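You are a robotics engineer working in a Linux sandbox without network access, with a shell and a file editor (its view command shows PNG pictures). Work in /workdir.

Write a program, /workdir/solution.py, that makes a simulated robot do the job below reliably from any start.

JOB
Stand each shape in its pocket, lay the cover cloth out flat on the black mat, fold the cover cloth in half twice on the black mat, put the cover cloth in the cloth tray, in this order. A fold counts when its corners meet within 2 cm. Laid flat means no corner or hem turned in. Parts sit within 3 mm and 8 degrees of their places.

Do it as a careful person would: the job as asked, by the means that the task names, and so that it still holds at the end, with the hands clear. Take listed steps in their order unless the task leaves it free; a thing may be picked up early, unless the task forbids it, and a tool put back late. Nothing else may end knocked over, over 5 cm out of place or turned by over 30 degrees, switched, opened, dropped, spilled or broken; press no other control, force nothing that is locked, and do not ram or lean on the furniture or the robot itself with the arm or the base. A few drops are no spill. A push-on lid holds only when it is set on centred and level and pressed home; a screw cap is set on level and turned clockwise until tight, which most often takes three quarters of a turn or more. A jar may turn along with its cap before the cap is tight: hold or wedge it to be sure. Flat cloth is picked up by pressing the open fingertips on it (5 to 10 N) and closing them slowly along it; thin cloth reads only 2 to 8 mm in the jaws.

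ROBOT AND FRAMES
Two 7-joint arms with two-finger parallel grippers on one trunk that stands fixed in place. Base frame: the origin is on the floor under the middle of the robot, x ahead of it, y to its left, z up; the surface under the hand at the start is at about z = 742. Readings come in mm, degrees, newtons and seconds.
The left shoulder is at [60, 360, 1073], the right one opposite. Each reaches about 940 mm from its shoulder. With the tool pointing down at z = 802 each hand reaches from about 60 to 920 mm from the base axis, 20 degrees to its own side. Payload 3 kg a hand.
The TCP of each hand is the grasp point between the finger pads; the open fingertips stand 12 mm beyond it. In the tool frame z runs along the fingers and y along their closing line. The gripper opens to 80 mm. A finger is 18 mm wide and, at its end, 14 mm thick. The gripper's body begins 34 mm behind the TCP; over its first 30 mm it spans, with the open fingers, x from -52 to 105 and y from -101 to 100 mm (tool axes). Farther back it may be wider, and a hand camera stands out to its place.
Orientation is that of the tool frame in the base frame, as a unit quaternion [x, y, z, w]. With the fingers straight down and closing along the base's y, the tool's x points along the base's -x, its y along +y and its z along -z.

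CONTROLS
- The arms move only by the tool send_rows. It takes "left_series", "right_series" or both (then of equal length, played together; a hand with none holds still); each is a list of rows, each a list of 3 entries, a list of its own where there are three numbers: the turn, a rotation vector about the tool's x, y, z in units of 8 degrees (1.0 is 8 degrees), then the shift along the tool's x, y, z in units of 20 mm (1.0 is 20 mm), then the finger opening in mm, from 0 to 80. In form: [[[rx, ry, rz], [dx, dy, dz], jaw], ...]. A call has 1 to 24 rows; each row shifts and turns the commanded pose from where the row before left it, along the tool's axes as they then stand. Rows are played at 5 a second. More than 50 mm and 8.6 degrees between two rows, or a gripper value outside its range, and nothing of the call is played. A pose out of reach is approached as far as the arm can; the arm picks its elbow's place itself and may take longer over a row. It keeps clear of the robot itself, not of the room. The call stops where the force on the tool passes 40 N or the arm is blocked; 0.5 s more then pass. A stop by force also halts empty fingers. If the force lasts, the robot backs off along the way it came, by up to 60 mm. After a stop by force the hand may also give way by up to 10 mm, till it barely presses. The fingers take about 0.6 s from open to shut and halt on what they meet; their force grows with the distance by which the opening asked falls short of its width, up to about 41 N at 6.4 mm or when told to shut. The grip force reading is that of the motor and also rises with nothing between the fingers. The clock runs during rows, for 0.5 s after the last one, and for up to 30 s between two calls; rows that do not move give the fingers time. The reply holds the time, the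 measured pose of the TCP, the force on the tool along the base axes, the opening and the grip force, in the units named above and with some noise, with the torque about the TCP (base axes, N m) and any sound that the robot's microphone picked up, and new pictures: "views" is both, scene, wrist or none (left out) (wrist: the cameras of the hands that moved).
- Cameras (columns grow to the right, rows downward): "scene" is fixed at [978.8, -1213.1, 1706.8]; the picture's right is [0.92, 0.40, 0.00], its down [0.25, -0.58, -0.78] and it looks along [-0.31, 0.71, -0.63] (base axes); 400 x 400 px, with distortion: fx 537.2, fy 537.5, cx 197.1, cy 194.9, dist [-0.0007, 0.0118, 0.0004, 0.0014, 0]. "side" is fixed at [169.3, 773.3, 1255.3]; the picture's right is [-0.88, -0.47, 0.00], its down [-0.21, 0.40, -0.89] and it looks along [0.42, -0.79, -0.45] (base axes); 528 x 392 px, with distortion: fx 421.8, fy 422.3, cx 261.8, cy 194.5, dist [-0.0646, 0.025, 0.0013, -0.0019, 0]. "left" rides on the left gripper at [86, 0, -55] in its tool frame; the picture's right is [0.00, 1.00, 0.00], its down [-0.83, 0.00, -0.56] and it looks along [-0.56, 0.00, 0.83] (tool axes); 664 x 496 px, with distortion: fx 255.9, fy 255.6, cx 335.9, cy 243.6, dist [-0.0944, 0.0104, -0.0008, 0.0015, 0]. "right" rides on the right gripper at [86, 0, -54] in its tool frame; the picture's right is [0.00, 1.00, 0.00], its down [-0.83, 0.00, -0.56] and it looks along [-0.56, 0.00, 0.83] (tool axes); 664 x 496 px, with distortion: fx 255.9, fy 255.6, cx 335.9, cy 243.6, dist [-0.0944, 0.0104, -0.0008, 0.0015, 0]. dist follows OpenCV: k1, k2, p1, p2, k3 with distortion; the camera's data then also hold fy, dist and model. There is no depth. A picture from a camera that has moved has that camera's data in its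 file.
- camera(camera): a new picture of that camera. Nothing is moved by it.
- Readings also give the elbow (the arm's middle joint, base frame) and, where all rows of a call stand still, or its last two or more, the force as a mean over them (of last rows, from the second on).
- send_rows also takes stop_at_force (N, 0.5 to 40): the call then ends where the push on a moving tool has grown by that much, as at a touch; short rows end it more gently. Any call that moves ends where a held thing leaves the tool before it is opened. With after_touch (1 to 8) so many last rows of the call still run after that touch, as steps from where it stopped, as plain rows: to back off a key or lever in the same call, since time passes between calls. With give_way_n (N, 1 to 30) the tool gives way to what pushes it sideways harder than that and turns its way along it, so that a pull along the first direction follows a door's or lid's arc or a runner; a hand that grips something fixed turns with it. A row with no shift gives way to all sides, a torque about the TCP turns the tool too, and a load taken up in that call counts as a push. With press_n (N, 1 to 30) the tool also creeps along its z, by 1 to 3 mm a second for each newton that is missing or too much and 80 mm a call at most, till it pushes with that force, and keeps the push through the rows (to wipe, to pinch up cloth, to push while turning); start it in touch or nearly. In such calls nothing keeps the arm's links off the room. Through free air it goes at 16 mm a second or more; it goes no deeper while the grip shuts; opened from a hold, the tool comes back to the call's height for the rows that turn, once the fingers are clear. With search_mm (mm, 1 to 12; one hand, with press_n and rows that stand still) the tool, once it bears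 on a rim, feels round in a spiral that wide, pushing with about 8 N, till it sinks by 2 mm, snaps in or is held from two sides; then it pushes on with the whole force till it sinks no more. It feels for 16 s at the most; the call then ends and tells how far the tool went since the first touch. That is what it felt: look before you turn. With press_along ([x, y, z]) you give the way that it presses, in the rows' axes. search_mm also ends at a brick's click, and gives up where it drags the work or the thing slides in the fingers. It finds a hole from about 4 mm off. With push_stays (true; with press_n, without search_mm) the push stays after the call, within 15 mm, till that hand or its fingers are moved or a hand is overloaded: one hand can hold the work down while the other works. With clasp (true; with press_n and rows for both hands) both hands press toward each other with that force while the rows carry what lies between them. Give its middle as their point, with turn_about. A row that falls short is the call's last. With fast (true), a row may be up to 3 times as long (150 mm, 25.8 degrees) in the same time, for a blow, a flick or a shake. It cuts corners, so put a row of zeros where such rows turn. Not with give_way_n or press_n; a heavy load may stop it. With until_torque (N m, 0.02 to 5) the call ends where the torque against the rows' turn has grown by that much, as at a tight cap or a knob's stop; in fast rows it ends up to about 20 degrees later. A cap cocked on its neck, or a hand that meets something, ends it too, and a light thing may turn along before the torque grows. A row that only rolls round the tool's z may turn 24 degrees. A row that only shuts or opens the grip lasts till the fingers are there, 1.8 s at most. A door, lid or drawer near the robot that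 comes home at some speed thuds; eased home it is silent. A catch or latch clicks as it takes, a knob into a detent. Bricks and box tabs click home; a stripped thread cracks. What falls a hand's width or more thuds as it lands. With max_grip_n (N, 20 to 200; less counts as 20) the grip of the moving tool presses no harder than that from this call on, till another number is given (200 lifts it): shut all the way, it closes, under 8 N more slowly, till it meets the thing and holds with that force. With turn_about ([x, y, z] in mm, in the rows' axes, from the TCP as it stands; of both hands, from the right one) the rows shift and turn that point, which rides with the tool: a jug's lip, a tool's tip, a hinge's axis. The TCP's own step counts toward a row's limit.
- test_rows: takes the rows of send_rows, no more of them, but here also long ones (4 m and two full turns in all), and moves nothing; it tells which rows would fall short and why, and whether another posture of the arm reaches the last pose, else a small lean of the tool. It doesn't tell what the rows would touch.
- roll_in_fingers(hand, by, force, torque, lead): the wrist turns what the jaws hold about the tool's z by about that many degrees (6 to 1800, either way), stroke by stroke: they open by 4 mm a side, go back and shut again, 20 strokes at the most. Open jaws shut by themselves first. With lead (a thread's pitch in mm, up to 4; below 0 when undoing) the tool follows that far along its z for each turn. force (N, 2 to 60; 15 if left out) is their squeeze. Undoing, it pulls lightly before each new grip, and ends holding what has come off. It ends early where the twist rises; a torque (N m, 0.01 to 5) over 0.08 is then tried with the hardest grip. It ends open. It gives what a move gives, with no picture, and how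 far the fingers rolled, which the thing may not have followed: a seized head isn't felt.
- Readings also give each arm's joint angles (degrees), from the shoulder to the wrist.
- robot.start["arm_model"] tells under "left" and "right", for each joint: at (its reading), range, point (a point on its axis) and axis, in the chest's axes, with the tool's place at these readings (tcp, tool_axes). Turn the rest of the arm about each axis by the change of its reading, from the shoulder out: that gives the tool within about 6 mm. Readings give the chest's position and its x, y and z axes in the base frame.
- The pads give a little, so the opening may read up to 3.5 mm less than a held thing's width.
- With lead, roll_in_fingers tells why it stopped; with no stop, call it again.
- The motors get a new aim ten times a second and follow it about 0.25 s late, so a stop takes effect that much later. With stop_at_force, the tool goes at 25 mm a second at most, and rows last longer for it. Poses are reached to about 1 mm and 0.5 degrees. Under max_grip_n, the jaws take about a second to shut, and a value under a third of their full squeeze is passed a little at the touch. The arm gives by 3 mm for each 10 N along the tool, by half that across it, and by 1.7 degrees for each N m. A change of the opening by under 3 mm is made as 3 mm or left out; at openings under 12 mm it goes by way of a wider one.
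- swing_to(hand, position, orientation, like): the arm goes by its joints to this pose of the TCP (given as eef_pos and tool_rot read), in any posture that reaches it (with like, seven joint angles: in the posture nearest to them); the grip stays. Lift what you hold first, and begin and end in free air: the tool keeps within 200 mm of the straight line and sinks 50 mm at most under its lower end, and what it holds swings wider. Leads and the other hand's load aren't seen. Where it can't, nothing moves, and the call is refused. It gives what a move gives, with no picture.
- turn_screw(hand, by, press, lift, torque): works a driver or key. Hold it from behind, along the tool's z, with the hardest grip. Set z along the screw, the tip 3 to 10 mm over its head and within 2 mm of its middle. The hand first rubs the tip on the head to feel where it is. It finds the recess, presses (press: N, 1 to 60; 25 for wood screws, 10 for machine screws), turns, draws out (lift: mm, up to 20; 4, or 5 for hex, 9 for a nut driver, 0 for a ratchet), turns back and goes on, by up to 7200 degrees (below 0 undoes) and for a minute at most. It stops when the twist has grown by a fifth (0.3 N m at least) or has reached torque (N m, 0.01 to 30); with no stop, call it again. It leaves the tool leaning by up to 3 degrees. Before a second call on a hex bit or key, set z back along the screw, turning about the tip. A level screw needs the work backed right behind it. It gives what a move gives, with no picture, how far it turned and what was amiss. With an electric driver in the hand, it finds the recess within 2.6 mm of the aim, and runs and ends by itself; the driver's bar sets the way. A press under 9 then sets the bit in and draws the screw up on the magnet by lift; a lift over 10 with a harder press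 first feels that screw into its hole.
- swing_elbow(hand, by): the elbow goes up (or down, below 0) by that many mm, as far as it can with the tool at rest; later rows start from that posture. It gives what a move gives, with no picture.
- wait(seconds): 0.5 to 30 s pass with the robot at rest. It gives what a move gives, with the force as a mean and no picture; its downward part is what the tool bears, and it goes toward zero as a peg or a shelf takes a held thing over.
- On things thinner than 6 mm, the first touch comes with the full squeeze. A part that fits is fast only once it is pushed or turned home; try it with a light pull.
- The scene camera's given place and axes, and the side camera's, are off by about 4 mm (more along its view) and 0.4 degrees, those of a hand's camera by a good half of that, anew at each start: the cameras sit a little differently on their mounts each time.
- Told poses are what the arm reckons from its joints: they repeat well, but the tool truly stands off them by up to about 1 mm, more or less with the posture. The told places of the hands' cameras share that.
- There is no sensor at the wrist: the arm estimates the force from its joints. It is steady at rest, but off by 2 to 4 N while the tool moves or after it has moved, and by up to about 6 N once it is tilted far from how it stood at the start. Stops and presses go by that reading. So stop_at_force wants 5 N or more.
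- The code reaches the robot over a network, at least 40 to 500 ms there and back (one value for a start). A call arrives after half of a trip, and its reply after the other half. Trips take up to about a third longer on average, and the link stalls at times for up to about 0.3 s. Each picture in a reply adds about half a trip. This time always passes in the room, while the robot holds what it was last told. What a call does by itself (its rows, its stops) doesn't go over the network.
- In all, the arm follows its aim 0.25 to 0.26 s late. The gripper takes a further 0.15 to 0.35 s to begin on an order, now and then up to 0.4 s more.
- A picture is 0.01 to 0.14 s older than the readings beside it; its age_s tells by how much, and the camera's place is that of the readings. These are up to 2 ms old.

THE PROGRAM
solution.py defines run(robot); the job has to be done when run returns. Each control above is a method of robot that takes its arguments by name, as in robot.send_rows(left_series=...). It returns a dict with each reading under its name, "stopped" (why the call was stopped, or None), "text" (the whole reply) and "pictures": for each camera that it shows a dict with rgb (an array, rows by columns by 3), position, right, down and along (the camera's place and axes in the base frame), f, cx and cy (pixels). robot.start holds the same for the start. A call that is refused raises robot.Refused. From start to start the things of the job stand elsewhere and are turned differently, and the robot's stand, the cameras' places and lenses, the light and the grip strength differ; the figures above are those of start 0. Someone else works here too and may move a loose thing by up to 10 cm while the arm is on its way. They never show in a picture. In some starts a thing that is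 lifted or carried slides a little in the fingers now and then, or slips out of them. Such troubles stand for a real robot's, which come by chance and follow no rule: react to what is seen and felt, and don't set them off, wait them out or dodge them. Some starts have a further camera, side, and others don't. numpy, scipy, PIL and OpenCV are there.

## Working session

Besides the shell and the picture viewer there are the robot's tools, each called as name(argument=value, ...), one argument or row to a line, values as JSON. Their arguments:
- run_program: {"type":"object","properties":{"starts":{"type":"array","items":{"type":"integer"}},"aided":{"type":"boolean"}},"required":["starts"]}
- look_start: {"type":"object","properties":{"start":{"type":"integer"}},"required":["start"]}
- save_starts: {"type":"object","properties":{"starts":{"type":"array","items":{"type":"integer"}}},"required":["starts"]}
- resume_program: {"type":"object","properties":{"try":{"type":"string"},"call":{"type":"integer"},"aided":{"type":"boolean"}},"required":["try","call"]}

Start 0 reads:
t: 0.0
left_eef_pos: [547.3, 204.3, 1063.9]
left_tool_rot: [0.0, 1.0, 0.0, -0.001]
left_wrist_force: [0.0, 0.0, 0.0]
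left_wrist_torque: [0.0, 0.0, 0.0]
left_grip_width: 80.0
left_grip_force: 0.1
left_joint angles: [11.6, -5.6, 6.0, 126.2, 0.7, 59.5, 17.2]
left_elbow: [108.2, 341.0, 1395.0]
right_eef_pos: [584.6, -224.0, 1065.7]
right_tool_rot: [0.001, 1.0, 0.0, 0.0]
right_wrist_force: [0.0, 0.0, 0.0]
right_wrist_torque: [0.0, 0.0, 0.0]
right_grip_width: 80.0
right_grip_force: 0.0
right_joint angles: [10.2, -0.6, 4.4, 120.1, 0.0, 60.5, 14.6]
right_elbow: [135.8, -340.0, 1389.8]
chest position: [0.3, 0.1, 1073.0]
chest axes: [[1.0, -0.0004, 0.0], [0.0004, 1.0, 0.0], [0.0, 0.0, 1.0]]
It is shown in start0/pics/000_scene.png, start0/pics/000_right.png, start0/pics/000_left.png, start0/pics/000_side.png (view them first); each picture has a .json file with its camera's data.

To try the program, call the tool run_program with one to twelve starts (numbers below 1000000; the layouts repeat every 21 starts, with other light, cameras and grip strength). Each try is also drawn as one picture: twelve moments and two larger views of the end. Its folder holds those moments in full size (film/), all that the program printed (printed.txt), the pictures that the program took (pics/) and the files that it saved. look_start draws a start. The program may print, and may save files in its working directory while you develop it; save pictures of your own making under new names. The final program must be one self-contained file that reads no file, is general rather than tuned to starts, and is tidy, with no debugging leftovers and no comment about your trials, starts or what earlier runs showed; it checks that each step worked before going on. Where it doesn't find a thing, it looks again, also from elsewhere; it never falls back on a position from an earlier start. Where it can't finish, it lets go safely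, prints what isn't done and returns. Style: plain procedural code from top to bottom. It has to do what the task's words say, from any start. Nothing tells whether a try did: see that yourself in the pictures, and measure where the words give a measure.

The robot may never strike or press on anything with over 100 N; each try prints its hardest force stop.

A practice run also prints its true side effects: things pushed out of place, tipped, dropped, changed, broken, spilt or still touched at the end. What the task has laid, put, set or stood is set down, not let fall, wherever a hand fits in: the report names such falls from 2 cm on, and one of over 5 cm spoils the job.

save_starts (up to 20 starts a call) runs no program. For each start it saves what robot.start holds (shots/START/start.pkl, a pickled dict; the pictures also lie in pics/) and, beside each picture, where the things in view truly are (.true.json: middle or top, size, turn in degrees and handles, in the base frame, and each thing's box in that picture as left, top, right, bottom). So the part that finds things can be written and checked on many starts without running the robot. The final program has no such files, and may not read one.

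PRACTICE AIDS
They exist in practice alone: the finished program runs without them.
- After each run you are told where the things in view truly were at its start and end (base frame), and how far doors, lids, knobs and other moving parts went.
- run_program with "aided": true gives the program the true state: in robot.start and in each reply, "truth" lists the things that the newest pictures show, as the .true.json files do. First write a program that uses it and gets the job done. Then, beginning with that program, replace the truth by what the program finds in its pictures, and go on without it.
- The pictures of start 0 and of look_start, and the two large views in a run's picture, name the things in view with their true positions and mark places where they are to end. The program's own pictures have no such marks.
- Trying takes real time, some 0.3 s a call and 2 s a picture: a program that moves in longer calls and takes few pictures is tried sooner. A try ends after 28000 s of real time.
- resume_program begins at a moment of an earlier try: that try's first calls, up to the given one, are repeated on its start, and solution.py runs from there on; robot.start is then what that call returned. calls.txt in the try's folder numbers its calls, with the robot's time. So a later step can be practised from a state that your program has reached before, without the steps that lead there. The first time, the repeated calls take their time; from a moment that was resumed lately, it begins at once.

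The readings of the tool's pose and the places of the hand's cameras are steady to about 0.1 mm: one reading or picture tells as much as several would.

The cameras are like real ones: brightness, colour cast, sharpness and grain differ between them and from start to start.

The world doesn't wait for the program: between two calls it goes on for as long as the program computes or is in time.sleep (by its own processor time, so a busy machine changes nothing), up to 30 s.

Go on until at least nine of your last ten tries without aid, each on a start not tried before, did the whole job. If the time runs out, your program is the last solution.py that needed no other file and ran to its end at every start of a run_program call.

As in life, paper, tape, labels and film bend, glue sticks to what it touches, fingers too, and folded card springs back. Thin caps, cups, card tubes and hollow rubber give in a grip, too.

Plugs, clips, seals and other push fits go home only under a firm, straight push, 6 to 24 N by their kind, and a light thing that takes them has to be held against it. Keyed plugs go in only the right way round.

```bash
cd /workdir; ls -laR . | head -50; nproc; free -g; python3 -c "import cv2, numpy, scipy, sys; print(sys.version, cv2.__version__, numpy.__version__, scipy.__version__)"; for f in start0/pics/*.json; do echo $f; cat $f; echo; done
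```

```text
.:
total 16
drwxr-xr-x  4 agent agent 4096 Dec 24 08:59 .
drwxr-xr-x 22 root  root  4096 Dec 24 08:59 ..
drwxr-xr-x  2 agent agent 4096 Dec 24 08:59 pics
drwxr-xr-x  3 agent agent 4096 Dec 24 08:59 start0

./pics:
total 8
drwxr-xr-x 2 agent agent 4096 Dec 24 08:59 .
drwxr-xr-x 4 agent agent 4096 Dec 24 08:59 ..

./start0:
total 12
drwxr-xr-x 3 agent agent 4096 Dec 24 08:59 .
drwxr-xr-x 4 agent agent 4096 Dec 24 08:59 ..
drwxr-xr-x 2 agent agent 4096 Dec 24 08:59 pics

./start0/pics:
total 1356
drwxr-xr-x 2 agent agent   4096 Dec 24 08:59 .
drwxr-xr-x 3 agent agent   4096 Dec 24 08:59 ..
-rw-r--r-- 1 agent agent    272 Jan  1  1970 000_left.json
-rw-r--r-- 1 agent agent 434677 Jan  1  1970 000_left.png
-rw-r--r-- 1 agent agent    270 Jan  1  1970 000_right.json
-rw-r--r-- 1 agent agent 360538 Jan  1  1970 000_right.png
-rw-r--r-- 1 agent agent    273 Jan  1  1970 000_scene.json
-rw-r--r-- 1 agent agent 225766 Jan  1  1970 000_scene.png
-rw-r--r-- 1 agent agent    273 Jan  1  1970 000_side.json
-rw-r--r-- 1 agent agent 330366 Jan  1  1970 000_side.png
2
               total        used        free      shared  buff/cache   available
Mem:               3           0           3           0           0           3
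Swap:              0           0           0
3.13.15 (main, Aug  5 2026, 12:25:43) [GCC 15.3.0] 4.12.0 2.3.5 1.16.1
start0/pics/000_left.json
{"position": [462.1, 204.2, 1118.9], "right": [0.0007, 1.0, 0.0009], "down": [0.8279, -0.0011, 0.5608], "along": [0.5608, 0.0003, -0.8279], "f": 255.9, "cx": 335.9, "cy": 243.6, "fy": 255.6, "dist": [-0.0944, 0.0104, -0.0008, 0.0015, 0], "model": "radial", "age_s": 0.021}
start0/pics/000_right.json
{"position": [499.4, -224.0, 1119.8], "right": [0.0021, 1.0, -0.0], "down": [0.827, -0.0016, 0.5621], "along": [0.5621, -0.0012, -0.827], "f": 255.9, "cx": 335.9, "cy": 243.6, "fy": 255.6, "dist": [-0.0944, 0.0104, -0.0008, 0.0015, 0], "model": "radial", "age_s": 0.033}
start0/pics/000_scene.json
{"position": [978.8, -1213.1, 1706.8], "right": [0.9186, 0.3951, 0.0], "down": [0.2495, -0.58, -0.7754], "along": [-0.3064, 0.7123, -0.6314], "f": 537.2, "cx": 197.1, "cy": 194.9, "fy": 537.5, "dist": [-0.0007, 0.0118, 0.0004, 0.0014, 0], "model": "radial", "age_s": 0.032}
start0/pics/000_side.json
{"position": [169.3, 773.3, 1255.3], "right": [-0.8833, -0.4688, 0.0], "down": [-0.2124, 0.4001, -0.8915], "along": [0.418, -0.7875, -0.453], "f": 421.8, "cx": 261.8, "cy": 194.5, "fy": 422.3, "dist": [-0.0646, 0.025, 0.0013, -0.0019, 0], "model": "radial", "age_s": 0.017}
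```

View /workdir/start0/pics/000_scene.png

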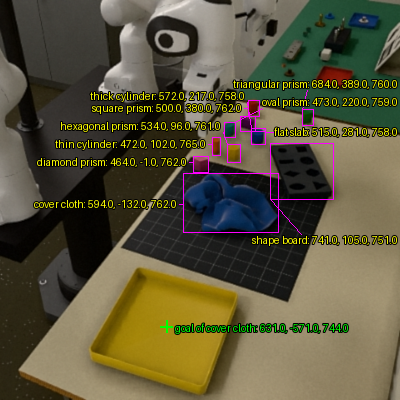

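View /workdir/start0/pics/000_right.png

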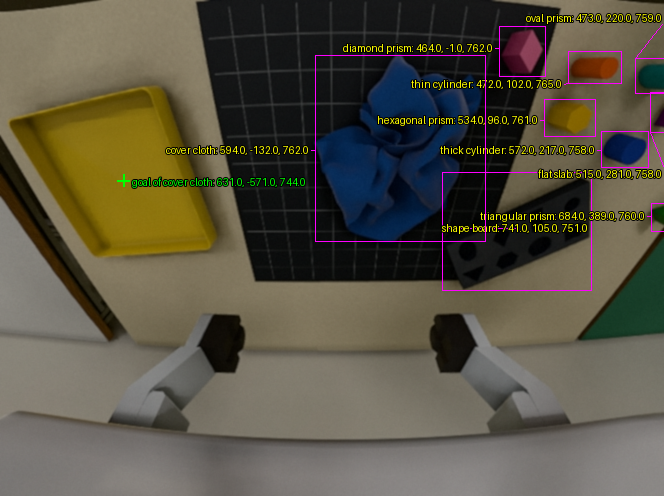

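View /workdir/start0/pics/000_left.png

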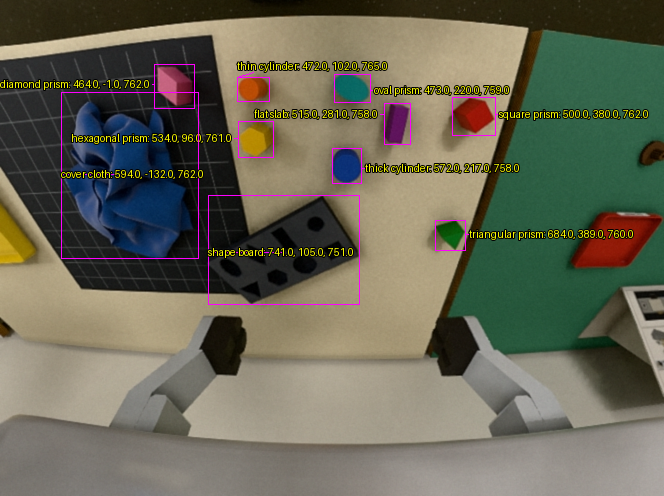

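View /workdir/start0/pics/000_side.png

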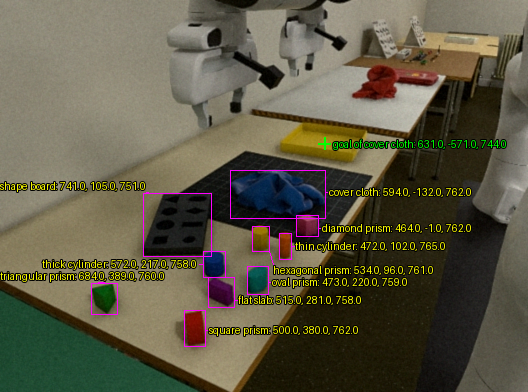

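save_starts(
  starts=[0,1,2,3,4,5,6,7,8,9,10,11,12,13,14,15,16,17,18,19],
)

```text
shots/0: start.pkl, pics/000_scene.true.json, pics/000_right.true.json, pics/000_left.true.json, pics/000_side.true.json
shots/1: start.pkl, pics/000_scene.true.json, pics/000_right.true.json, pics/000_left.true.json, pics/000_side.true.json
shots/2: start.pkl, pics/000_scene.true.json, pics/000_right.true.json, pics/000_left.true.json, pics/000_side.true.json
shots/3: start.pkl, pics/000_scene.true.json, pics/000_right.true.json, pics/000_left.true.json, pics/000_side.true.json
shots/4: start.pkl, pics/000_scene.true.json, pics/000_right.true.json, pics/000_left.true.json, pics/000_side.true.json
shots/5: start.pkl, pics/000_scene.true.json, pics/000_right.true.json, pics/000_left.true.json, pics/000_side.true.json
shots/6: start.pkl, pics/000_scene.true.json, pics/000_right.true.json, pics/000_left.true.json, pics/000_side.true.json
shots/7: start.pkl, pics/000_scene.true.json, pics/000_right.true.json, pics/000_left.true.json, pics/000_side.true.json
shots/8: start.pkl, pics/000_scene.true.json, pics/000_right.true.json, pics/000_left.true.json, pics/000_side.true.json
shots/9: start.pkl, pics/000_scene.true.json, pics/000_right.true.json, pics/000_left.true.json, pics/000_side.true.json
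shots/10: start.pkl, pics/000_scene.true.json, pics/000_right.true.json, pics/000_left.true.json, pics/000_side.true.json
shots/11: start.pkl, pics/000_scene.true.json, pics/000_right.true.json, pics/000_left.true.json, pics/000_side.true.json
shots/12: start.pkl, pics/000_scene.true.json, pics/000_right.true.json, pics/000_left.true.json, pics/000_side.true.json
shots/13: start.pkl, pics/000_scene.true.json, pics/000_right.true.json, pics/000_left.true.json, pics/000_side.true.json
shots/14: start.pkl, pics/000_scene.true.json, pics/000_right.true.json, pics/000_left.true.json, pics/000_side.true.json
shots/15: start.pkl, pics/000_scene.true.json, pics/000_right.true.json, pics/000_left.true.json, pics/000_side.true.json
shots/16: start.pkl, pics/000_scene.true.json, pics/000_right.true.json, pics/000_left.true.json, pics/000_side.true.json
shots/17: start.pkl, pics/000_scene.true.json, pics/000_right.true.json, pics/000_left.true.json, pics/000_side.true.json
shots/18: start.pkl, pics/000_scene.true.json, pics/000_right.true.json, pics/000_left.true.json, pics/000_side.true.json
shots/19: start.pkl, pics/000_scene.true.json, pics/000_right.true.json, pics/000_left.true.json, pics/000_side.true.json
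```

save_starts(
  starts=[20,21,22,23,24,25,26,27,28,29,30,31,32,33,34,35,36,37,38,39],
)

```text
shots/20: start.pkl, pics/000_scene.true.json, pics/000_right.true.json, pics/000_left.true.json, pics/000_side.true.json
shots/21: start.pkl, pics/000_scene.true.json, pics/000_right.true.json, pics/000_left.true.json, pics/000_side.true.json
shots/22: start.pkl, pics/000_scene.true.json, pics/000_right.true.json, pics/000_left.true.json, pics/000_side.true.json
shots/23: start.pkl, pics/000_scene.true.json, pics/000_right.true.json, pics/000_left.true.json, pics/000_side.true.json
shots/24: start.pkl, pics/000_scene.true.json, pics/000_right.true.json, pics/000_left.true.json, pics/000_side.true.json
shots/25: start.pkl, pics/000_scene.true.json, pics/000_right.true.json, pics/000_left.true.json, pics/000_side.true.json
shots/26: start.pkl, pics/000_scene.true.json, pics/000_right.true.json, pics/000_left.true.json, pics/000_side.true.json
shots/27: start.pkl, pics/000_scene.true.json, pics/000_right.true.json, pics/000_left.true.json, pics/000_side.true.json
shots/28: start.pkl, pics/000_scene.true.json, pics/000_right.true.json, pics/000_left.true.json, pics/000_side.true.json
shots/29: start.pkl, pics/000_scene.true.json, pics/000_right.true.json, pics/000_left.true.json, pics/000_side.true.json
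shots/30: start.pkl, pics/000_scene.true.json, pics/000_right.true.json, pics/000_left.true.json, pics/000_side.true.json
shots/31: start.pkl, pics/000_scene.true.json, pics/000_right.true.json, pics/000_left.true.json, pics/000_side.true.json
shots/32: start.pkl, pics/000_scene.true.json, pics/000_right.true.json, pics/000_left.true.json, pics/000_side.true.json
shots/33: start.pkl, pics/000_scene.true.json, pics/000_right.true.json, pics/000_left.true.json, pics/000_side.true.json
shots/34: start.pkl, pics/000_scene.true.json, pics/000_right.true.json, pics/000_left.true.json, pics/000_side.true.json
shots/35: start.pkl, pics/000_scene.true.json, pics/000_right.true.json, pics/000_left.true.json, pics/000_side.true.json
shots/36: start.pkl, pics/000_scene.true.json, pics/000_right.true.json, pics/000_left.true.json, pics/000_side.true.json
shots/37: start.pkl, pics/000_scene.true.json, pics/000_right.true.json, pics/000_left.true.json, pics/000_side.true.json
shots/38: start.pkl, pics/000_scene.true.json, pics/000_right.true.json, pics/000_left.true.json, pics/000_side.true.json
shots/39: start.pkl, pics/000_scene.true.json, pics/000_right.true.json, pics/000_left.true.json, pics/000_side.true.json
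```

```bash
cd /workdir; ls shots/0 shots/0/pics; cat shots/0/pics/000_scene.true.json; echo; cat shots/0/pics/000_left.true.json; python3 -c "
import pickle
d=pickle.load(open('shots/0/start.pkl','rb'))
for k,v in d.items():
    if k=='pictures':
        for c,p in v.items(): print(c,{a:(b.shape if hasattr(b,'shape') else b) for a,b in p.items()})
    else: print(k,':',v)
"
```

```text
shots/0:
pics
start.pkl

shots/0/pics:
000_left.json
000_left.png
000_left.true.json
000_right.json
000_right.png
000_right.true.json
000_scene.json
000_scene.png
000_scene.true.json
000_side.json
000_side.png
000_side.true.json
{"time_s": 0.0, "things": [{"name": "shape board", "centre": [741.0, 105.0, 751.0], "size": [248.0, 124.0, 20.0], "yaw": -60.0, "tilt": 1, "foot_top_z": [740.0, 763.0], "box": [270, 143, 333, 199]}, {"name": "square prism", "centre": [500.0, 380.0, 762.0], "size": [28.0, 28.0, 45.0], "yaw": 132.0, "tilt": 0, "foot_top_z": [740.0, 785.0], "box": [248, 100, 259, 116]}, {"name": "thick cylinder", "centre": [572.0, 217.0, 758.0], "size": [40.0, 40.0, 36.0], "yaw": 169.0, "tilt": 0, "foot_top_z": [740.0, 776.0], "box": [251, 128, 265, 144]}, {"name": "hexagonal prism", "centre": [534.0, 96.0, 761.0], "size": [38.0, 33.0, 42.0], "yaw": 65.0, "tilt": 0, "foot_top_z": [740.0, 782.0], "box": [227, 144, 240, 162]}, {"name": "triangular prism", "centre": [684.0, 389.0, 760.0], "size": [38.0, 33.0, 40.0], "yaw": 170.0, "tilt": 0, "foot_top_z": [740.0, 780.0], "box": [302, 109, 313, 125]}, {"name": "thin cylinder", "centre": [472.0, 102.0, 765.0], "size": [24.0, 24.0, 50.0], "yaw": -111.0, "tilt": 0, "foot_top_z": [740.0, 790.0], "box": [212, 137, 220, 155]}, {"name": "flat slab", "centre": [515.0, 281.0, 758.0], "size": [18.0, 44.0, 36.0], "yaw": -95.0, "tilt": 0, "foot_top_z":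 [740.0, 776.0], "box": [240, 116, 255, 131]}, {"name": "diamond prism", "centre": [464.0, -1.0, 762.0], "size": [28.0, 46.0, 40.0], "yaw": -75.0, "tilt": 0, "foot_top_z": [742.0, 782.0], "box": [193, 156, 208, 172]}, {"name": "oval prism", "centre": [473.0, 220.0, 759.0], "size": [27.0, 44.0, 38.0], "yaw": 159.0, "tilt": 0, "foot_top_z": [740.0, 778.0], "box": [224, 122, 235, 137]}, {"name": "cover cloth", "centre": [594.0, -132.0, 762.0], "corners": [[716.0, -205.0, 758.0], [683.0, -46.0, 750.0], [491.0, -52.0, 745.0], [482.0, -156.0, 745.0]], "top_z": 814.0, "own_corners": [[491.0, -52.0, 745.0], [531.0, -189.0, 743.0], [580.0, -170.0, 776.0], [683.0, -46.0, 750.0]], "lies_open": 0.29, "box": [183, 173, 278, 232]}, {"name": "black mat", "top": [630.0, -170.0, 742.0], "size": [436.0, 436.0], "yaw": -90.0}, {"name": "cloth tray", "top": [631.0, -571.0, 744.0], "size": [244.0, 244.0], "yaw": -85.0}]}
{"time_s": 0.0, "things": [{"name": "shape board", "centre": [741.0, 105.0, 751.0], "size": [248.0, 124.0, 20.0], "yaw": -60.0, "tilt": 1, "foot_top_z": [740.0, 763.0], "box": [208, 195, 359, 304]}, {"name": "square prism", "centre": [500.0, 380.0, 762.0], "size": [28.0, 28.0, 45.0], "yaw": 132.0, "tilt": 0, "foot_top_z": [740.0, 785.0], "box": [452, 97, 495, 135]}, {"name": "thick cylinder", "centre": [572.0, 217.0, 758.0], "size": [40.0, 40.0, 36.0], "yaw": 169.0, "tilt": 0, "foot_top_z": [740.0, 776.0], "box": [332, 148, 361, 183]}, {"name": "hexagonal prism", "centre": [534.0, 96.0, 761.0], "size": [38.0, 33.0, 42.0], "yaw": 65.0, "tilt": 0, "foot_top_z": [740.0, 782.0], "box": [238, 121, 273, 157]}, {"name": "triangular prism", "centre": [684.0, 389.0, 760.0], "size": [38.0, 33.0, 40.0], "yaw": 170.0, "tilt": 0, "foot_top_z": [740.0, 780.0], "box": [435, 220, 465, 250]},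 {"name": "thin cylinder", "centre": [472.0, 102.0, 765.0], "size": [24.0, 24.0, 50.0], "yaw": -111.0, "tilt": 0, "foot_top_z": [740.0, 790.0], "box": [237, 77, 269, 101]}, {"name": "flat slab", "centre": [515.0, 281.0, 758.0], "size": [18.0, 44.0, 36.0], "yaw": -95.0, "tilt": 0, "foot_top_z": [740.0, 776.0], "box": [384, 103, 410, 144]}, {"name": "diamond prism", "centre": [464.0, -1.0, 762.0], "size": [28.0, 46.0, 40.0], "yaw": -75.0, "tilt": 0, "foot_top_z": [742.0, 782.0], "box": [154, 64, 194, 108]}, {"name": "oval prism", "centre": [473.0, 220.0, 759.0], "size": [27.0, 44.0, 38.0], "yaw": 159.0, "tilt": 0, "foot_top_z": [740.0, 778.0], "box": [334, 74, 370, 102]}, {"name": "cover cloth", "centre": [594.0, -132.0, 762.0], "corners": [[716.0, -205.0, 758.0], [683.0, -46.0, 750.0], [491.0, -52.0, 745.0], [482.0, -156.0, 745.0]], "top_z": 814.0, "own_corners": [[491.0, -52.0, 745.0], [531.0, -189.0, 743.0], [580.0, -170.0, 776.0], [683.0, -46.0, 750.0]], "lies_open": 0.29, "box": [61, 92, 198, 258]}, {"name": "black mat", "top": [630.0, -170.0, 742.0], "size": [436.0, 436.0], "yaw": -90.0}, {"name": "cloth tray", "top": [631.0, -571.0, 744.0], "size": [244.0, 244.0], "yaw": -85.0}]}stopped : None
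text : t: 0.0
left_eef_pos: [547.3, 204.3, 1063.9]
left_tool_rot: [0.0, 1.0, 0.0, -0.001]
left_wrist_force: [0.0, 0.0, 0.0]
left_wrist_torque: [0.0, 0.0, 0.0]
left_grip_width: 80.0
left_grip_force: 0.1
left_joint angles: [11.6, -5.6, 6.0, 126.2, 0.7, 59.5, 17.2]
left_elbow: [108.2, 341.0, 1395.0]
right_eef_pos: [584.6, -224.0, 1065.7]
right_tool_rot: [0.001, 1.0, 0.0, 0.0]
right_wrist_force: [0.0, 0.0, 0.0]
right_wrist_torque: [0.0, 0.0, 0.0]
right_grip_width: 80.0
right_grip_force: 0.0
right_joint angles: [10.2, -0.6, 4.4, 120.1, 0.0, 60.5, 14.6]
right_elbow: [135.8, -340.0, 1389.8]
chest position: [0.3, 0.1, 1073.0]
chest axes: [[1.0, -0.0004, 0.0], [0.0004, 1.0, 0.0], [0.0, 0.0, 1.0]]
t : 0.0
left_eef_pos : [547.3, 204.3, 1063.9]
left_tool_rot : [0.0, 1.0, 0.0, -0.001]
left_wrist_force : [0.0, 0.0, 0.0]
left_wrist_torque : [0.0, 0.0, 0.0]
left_grip_width : 80.0
left_grip_force : 0.1
left_joint angles : [11.6, -5.6, 6.0, 126.2, 0.7, 59.5, 17.2]
left_elbow : [108.2, 341.0, 1395.0]
right_eef_pos : [584.6, -224.0, 1065.7]
right_tool_rot : [0.001, 1.0, 0.0, 0.0]
right_wrist_force : [0.0, 0.0, 0.0]
right_wrist_torque : [0.0, 0.0, 0.0]
right_grip_width : 80.0
right_grip_force : 0.0
right_joint angles : [10.2, -0.6, 4.4, 120.1, 0.0, 60.5, 14.6]
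right_elbow : [135.8, -340.0, 1389.8]
chest position : [0.3, 0.1, 1073.0]
chest axes : [[1.0, -0.0004, 0.0], [0.0004, 1.0, 0.0], [0.0, 0.0, 1.0]]
scene {'position': (3,), 'right': (3,), 'down': (3,), 'along': (3,), 'f': 537.2, 'cx': 197.1, 'cy': 194.9, 'fy': 537.5, 'dist': (5,), 'model': 'radial', 'age_s': 0.032, 'rgb': (400, 400, 3)}
right {'position': (3,), 'right': (3,), 'down': (3,), 'along': (3,), 'f': 255.9, 'cx': 335.9, 'cy': 243.6, 'fy': 255.6, 'dist': (5,), 'model': 'radial', 'age_s': 0.033, 'rgb': (496, 664, 3)}
left {'position': (3,), 'right': (3,), 'down': (3,), 'along': (3,), 'f': 255.9, 'cx': 335.9, 'cy': 243.6, 'fy': 255.6, 'dist': (5,), 'model': 'radial', 'age_s': 0.021, 'rgb': (496, 664, 3)}
side {'position': (3,), 'right': (3,), 'down': (3,), 'along': (3,), 'f': 421.8, 'cx': 261.8, 'cy': 194.5, 'fy': 422.3, 'dist': (5,), 'model': 'radial', 'age_s': 0.017, 'rgb': (392, 528, 3)}
arm_model : {'left': {'at': [11.56, -5.6, 6.02, 126.16, 0.68, 59.49, 17.23], 'range': [[-164.0, 164.0], [-99.0, 99.0], [-164.0, 164.0], [6.0, 174.0], [-164.0, 164.0], [-33.0, 179.0], [-209.0, 119.0]], 'point': [[60.0, 360.0, 0.0], [60.0, 360.0, 0.0], [29.8, 366.2, 314.5], [108.1, 341.3, 322.5], [463.7, 230.2, 198.1], [463.7, 230.2, 198.1], [547.6, 204.2, 91.0]], 'axis': [[0.0, 0.0, -1.0], [0.2004, 0.9797, 0.0], [0.0956, -0.0196, -0.9952], [0.3015, 0.9534, 0.0102], [-0.8224, 0.2546, 0.5088], [0.2957, 0.9553, 0.0], [0.0012, -0.0004, 1.0]], 'slides': [False, False, False, False, False, False, False], 'tcp': [547.5, 204.3, -9.0], 'tool_axes': [[-1.0, -0.0005, 0.0012], [-0.0005, 1.0, 0.0004], [-0.0012, 0.0004, -1.0]]}, 'right': {'at': [10.18, -0.6, 4.38, 120.08, 0.01, 60.48, 14.61], 'range': [[-164.0, 164.0], [-99.0, 99.0], [-164.0, 164.0], [6.0, 174.0], [-164.0, 164.0], [-33.0, 179.0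], [-209.0, 119.0]], 'point': [[60.0, -360.0, 0.0], [60.0, -360.0, 0.0], [56.8, -360.6, 316.0], [136.6, -339.8, 316.8], [499.4, -245.7, 199.6], [499.4, -245.7, 199.6], [584.7, -223.6, 92.7]], 'axis': [[0.0, 0.0, 1.0], [-0.1768, 0.9843, 0.0], [-0.0103, -0.0018, 0.9999], [-0.2515, 0.9679, -0.0008], [0.8426, 0.2185, -0.4922], [-0.2514, 0.9679, -0.0006], [0.0007, -0.0004, -1.0]], 'slides': [False, False, False, False, False, False, False], 'tcp': [584.8, -223.6, -7.3], 'tool_axes': [[-1.0, 0.0009, -0.0007], [0.0009, 1.0, -0.0004], [0.0007, -0.0004, -1.0]]}}
```

```bash
cd /workdir; mkdir -p dev out; cat > dev/summ.py <<'E'
import json,pickle,glob
for s in range(0,40):
    th={}
    for f in glob.glob(f'shots/{s}/pics/*.true.json'):
        for t in json.load(open(f))['things']: th[t['name']]=t
    d=pickle.load(open(f'shots/{s}/start.pkl','rb'))
    print('== start',s,list(d['pictures']),d['left_eef_pos'],d['right_eef_pos'],d['chest position'],d['chest axes'][0], d['pictures']['left']['f'])
    for n,t in th.items():
        if s>22 and ('prism' in n or 'cyl' in n or 'slab' in n): continue
        if n=='cover cloth': print('  ',n,t['centre'],t['own_corners'],t['lies_open'],t['top_z'])
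        else: print('  ',n,t.get('centre',t.get('top')),t.get('size'),t.get('yaw'),t.get('tilt'))
E
python3 dev/summ.py > out/summ.txt; head -120 out/summ.txt | sed 's/\.0//g'
```

```text
== start 0 ['scene', 'right', 'left', 'side'] [547.3, 204.3, 1063.9] [584.6, -224, 1065.7] [0.3, 0.1, 1073] [1, -0004, 0] 255.9
   shape board [741, 105, 751] [248, 124, 20] -60 1
   square prism [500, 380, 762] [28, 28, 45] 132 0
   thick cylinder [572, 217, 758] [40, 40, 36] 169 0
   hexagonal prism [534, 96, 761] [38, 33, 42] 65 0
   triangular prism [684, 389, 760] [38, 33, 40] 170 0
   thin cylinder [472, 102, 765] [24, 24, 50] -111 0
   flat slab [515, 281, 758] [18, 44, 36] -95 0
   diamond prism [464, -1, 762] [28, 46, 40] -75 0
   oval prism [473, 220, 759] [27, 44, 38] 159 0
   cover cloth [594, -132, 762] [[491, -52, 745], [531, -189, 743], [580, -170, 776], [683, -46, 750]] 0.29 814
   black mat [630, -170, 742] [436, 436] -90 None
   cloth tray [631, -571, 744] [244, 244] -85 None
== start 1 ['scene', 'right', 'left', 'side'] [663.4, 215.8, 1075] [647.6, -253.2, 987.8] [-0.2, -0, 1073.2] [1, -0004, 0] 255.9
   shape board [876, 182, 750] [248, 124, 20] -151 0
   square prism [659, 365, 762] [28, 28, 45] 83 0
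   thick cylinder [511, 91, 758] [40, 40, 36] -86 0
   hexagonal prism [580, 108, 761] [38, 33, 42] -123 0
   triangular prism [564, 367, 760] [38, 33, 40] -61 0
   thin cylinder [609, 238, 765] [24, 24, 50] -160 0
   flat slab [659, 160, 758] [18, 44, 36] -115 0
   diamond prism [519, 246, 760] [28, 46, 40] -91 0
   oval prism [666, 245, 759] [27, 44, 38] 172 0
   cover cloth [682, -222, 762] [[623, -106, 745], [589, -262, 743], [719, -285, 788], [757, -219, 743]] 0.29 807
   black mat [680, -170, 742] [436, 436] -90 None
   cloth tray [641, -596, 757] [250, 250, 35] -108 0
== start 2 ['scene', 'right', 'left', 'side'] [564.2, 307.3, 1016.5] [576.8, -230.1, 993.2] [-0, 0, 1073] [1, 0, 0] 255.9
   shape board [736, 241, 750] [248, 124, 20] 104 0
   square prism [538, 293, 762] [28, 28, 45] 84 0
   thick cylinder [577, 105, 758] [40, 40, 36] 131 0
   hexagonal prism [581, 240, 761] [38, 33, 42] -102 0
   triangular prism [580, 401, 760] [38, 33, 40] 83 0
   thin cylinder [590, 313, 765] [24, 24, 50] -20 0
   flat slab [589, 178, 758] [18, 44, 36] -120 0
   diamond prism [480, 333, 760] [28, 46, 40] 120 0
   oval prism [517, 395, 759] [27, 44, 38] 76 0
   cover cloth [670, -238, 763] [[564, -150, 746], [592, -306, 743], [686, -263, 796], [719, -133, 745]] 0.29 807
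   black mat [680, -170, 742] [436, 436] -90 None
   cloth tray [675, -579, 757] [250, 250, 35] -98 0
== start 3 ['scene', 'right', 'left', 'side'] [522.6, 264.9, 1058.2] [572.9, -177.8, 1074.3] [-0, -0.1, 1072.9] [1, 0, 0] 255.9
   shape board [800, 294, 750] [248, 124, 20] -6 0
   square prism [454, 169, 762] [28, 28, 45] 92 0
   thick cylinder [556, 293, 758] [40, 40, 36] -72 0
   hexagonal prism [573, 365, 761] [38, 33, 42] -162 0
   triangular prism [355, 214, 760] [38, 33, 40] 18 0
   thin cylinder [444, 274, 765] [24, 24, 50] 112 0
   flat slab [420, 372, 758] [18, 44, 36] -19 0
   diamond prism [483, 380, 760] [28, 46, 40] -74 0
   oval prism [499, 452, 759] [27, 44, 38] 85 0
   cover cloth [560, -111, 763] [[511, 2, 743], [482, -145, 758], [596, -145, 792], [633, -44, 743]] 0.23 804
   black mat [580, -70, 742] [436, 436] -90 None
   cloth tray [510, -473, 757] [250, 250, 35] -79 0
== start 4 ['scene', 'right', 'left', 'side'] [541.6, 325.7, 1016] [574.6, -145.2, 990.5] [-0.1, -0.2, 1073] [1, -0004, 0] 255.9
   shape board [776, 224, 751] [248, 124, 20] -78 1
   square prism [557, 443, 762] [28, 28, 45] 117 0
   thick cylinder [495, 468, 758] [40, 40, 36] 71 0
   hexagonal prism [462, 387, 761] [38, 33, 42] 28 0
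   triangular prism [579, 207, 760] [38, 33, 40] 153 0
   thin cylinder [520, 244, 765] [24, 24, 50] 76 0
   flat slab [574, 278, 758] [18, 44, 36] 119 0
   diamond prism [653, 262, 760] [28, 46, 40] 177 0
   oval prism [528, 356, 759] [27, 44, 38] -115 0
   cover cloth [628, -87, 763] [[503, -56, 743], [588, -166, 743], [630, -120, 788], [655, 22, 743]] 0.25 813
   black mat [630, -70, 742] [436, 436] -90 None
   cloth tray [579, -492, 757] [250, 250, 35] -82 0
== start 5 ['scene', 'right', 'left', 'side'] [484.9, 244.2, 1081.5] [519.2, -189.2, 1000] [0, 0, 1073.2] [1, -0004, 0] 255.9
   shape board [726, 286, 750] [248, 124, 20] -138 0
   square prism [538, 350, 762] [28, 28, 45] 6 0
   thick cylinder [480, 256, 758] [40, 40, 36] -84 0
   hexagonal prism [514, 175, 761] [38, 33, 42] 121 0
   triangular prism [444, 339, 760] [38, 33, 40] -114 0
   thin cylinder [558, 244, 765] [24, 24, 50] 81 0
   flat slab [442, 179, 758] [18, 44, 36] -108 0
   diamond prism [512, 408, 760] [28, 46, 40] -23 0
   oval prism [674, 461, 759] [27, 44, 38] -97 0
   cover cloth [652, -38, 763] [[544, 43, 750], [596, -104, 743], [652, -55, 793], [719, 68, 743]] 0.28 809
   black mat [630, -70, 742] [436, 436] -90 None
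   cloth tray [572, -492, 757] [250, 250, 35] -102 0
== start 6 ['scene', 'right', 'left', 'side'] [585, 236.2, 1033.4] [586.5, -325, 1056.3] [0.1, -0.1, 1073.1] [1, -0004, 0] 255.9
   shape board [847, 209, 750] [248, 124, 20] -93 0
   square prism [613, 306, 762] [28, 28, 45] 176 0
   thick cylinder [735, 199, 758] [40, 40, 36] -94 0
   hexagonal prism [609, 79, 761] [38, 33, 42] 25 0
   triangular prism [693, 298, 760] [38, 33, 40] -45 0
   thin cylinder [689, 94, 765] [24, 24, 50] 101 0
   flat slab [635, 138, 758] [18, 44, 36] 57 0
   diamond prism [662, 195, 760] [28, 46, 40] -112 0
   oval prism [708, 391, 759] [27, 44, 38] -6 0
   cover cloth [770, -223, 764] [[659, -143, 749], [703, -300, 743], [764, -249, 793], [856, -133, 745]] 0.27 809
   black mat [730, -170, 742] [436, 436] -90 None
   cloth tray [661, -587, 757] [250, 250, 35] -92 0
== start 7 ['scene', 'right', 'left', 'side'] [593.2, 233.3, 1063] [575.5, -252.4, 1069.2] [0.1, 0, 1072.9] [1, -0004, 0] 255.9
   shape board [762, 213, 750] [248, 124, 20] -96 0
   square prism [544, 75, 762] [28, 28, 45] 171 0
   thick cylinder [451, 98, 758] [40, 40, 36] -11 0
   hexagonal prism [626, 114, 761] [38, 33, 42] 137 0
   triangular prism [465, 255, 760] [38, 33, 40] 2 0
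   thin cylinder [461, 42, 765] [24, 24, 50] 98 0
   flat slab [485, 149, 758] [18, 44, 36] 81 0
   diamond prism [544, 165, 760] [28, 46, 40] 170 0
   oval prism [641, 210, 759] [27, 44, 38] 11 0
   cover cloth [591, -222, 763] [[461, -207, 743], [570, -308, 743], [590, -229, 788], [593, -80, 743]] 0.3 810
   black mat [630, -220, 742] [436, 436] -90 None
   cloth tray [677, -607, 744] [244, 244] -100 None
== start 8 ['scene', 'right', 'left', 'side'] [512.8, 330.5, 987.7] [601, -262.6, 1008.8] [0, -0.1, 1073.1] [1, -0004, 0] 255.9
   shape board [824, 298, 750] [248, 124, 20] 67 0
   square prism [544, 244, 762] [28, 28, 45] 107 0
   thick cylinder [461, 216, 758] [40, 40, 36] -148 0
   hexagonal prism [640, 214, 761] [38, 33, 42] -103 0
   triangular prism [573, 420, 760] [38, 33, 40] -45 0
   thin cylinder [559, 331, 765] [24, 24, 50] -17 0
   flat slab [654, 131, 758] [18, 44, 36] 39 0
   diamond prism [498, 327, 760] [28, 46, 40] 123 0
   oval prism [427, 444, 759] [27, 44, 38] -33 0
   cover cloth [614, -155, 762] [[509, -75, 744], [550, -220, 743], [609, -170, 782], [681, -75, 744]] 0.27 810
   black mat [630, -120, 742] [436, 436] -90 None
   cloth tray [665, -544, 757] [250, 250, 35] -110 0
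== start 9 ['scene', 'right', 'left', 'side'] [593, 292.9, 1074.8] [647.9, -248.1, 1027.6] [-0.2, -0.2, 1073] [1, -0004, 0] 255.9
   shape board [791, 302, 750] [248, 124, 20] 121 0
   square prism [570, 311, 762] [28, 28, 45] 44 0
```

```bash
cd /workdir; cat > dev/mont.py <<'E'
import sys,cv2,numpy as np
def mont(ims,cols,out,scale=1.0,labels=None):
    h=max(i.shape[0] for i in ims); w=max(i.shape[1] for i in ims)
    rows=(len(ims)+cols-1)//cols
    M=np.zeros((rows*h,cols*w,3),np.uint8)
    for k,i in enumerate(ims):
        i=i.copy()
        if labels: cv2.putText(i,str(labels[k]),(5,20),0,0.7,(0,255,255),2)
        M[k//cols*h:k//cols*h+i.shape[0],k%cols*w:k%cols*w+i.shape[1]]=i
    if scale!=1: M=cv2.resize(M,None,fx=scale,fy=scale,interpolation=cv2.INTER_AREA if scale<1 else cv2.INTER_CUBIC)
    cv2.imwrite(out,M)
if __name__=='__main__':
    out=sys.argv[1]; cols=int(sys.argv[2]); sc=float(sys.argv[3])
    fs=sys.argv[4:]
    mont([cv2.imread(f) for f in fs],cols,out,sc,[f.split('/')[1] if f.startswith('shots') else f.split('/')[-1][:-4] for f in fs])
E
python3 dev/mont.py out/m1.png 4 1 $(for i in $(seq 0 11); do echo shots/$i/pics/000_scene.png; done); python3 dev/mont.py out/m2.png 4 1 $(for i in $(seq 12 23); do echo shots/$i/pics/000_scene.png; done)
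```

```text
(no output)
```

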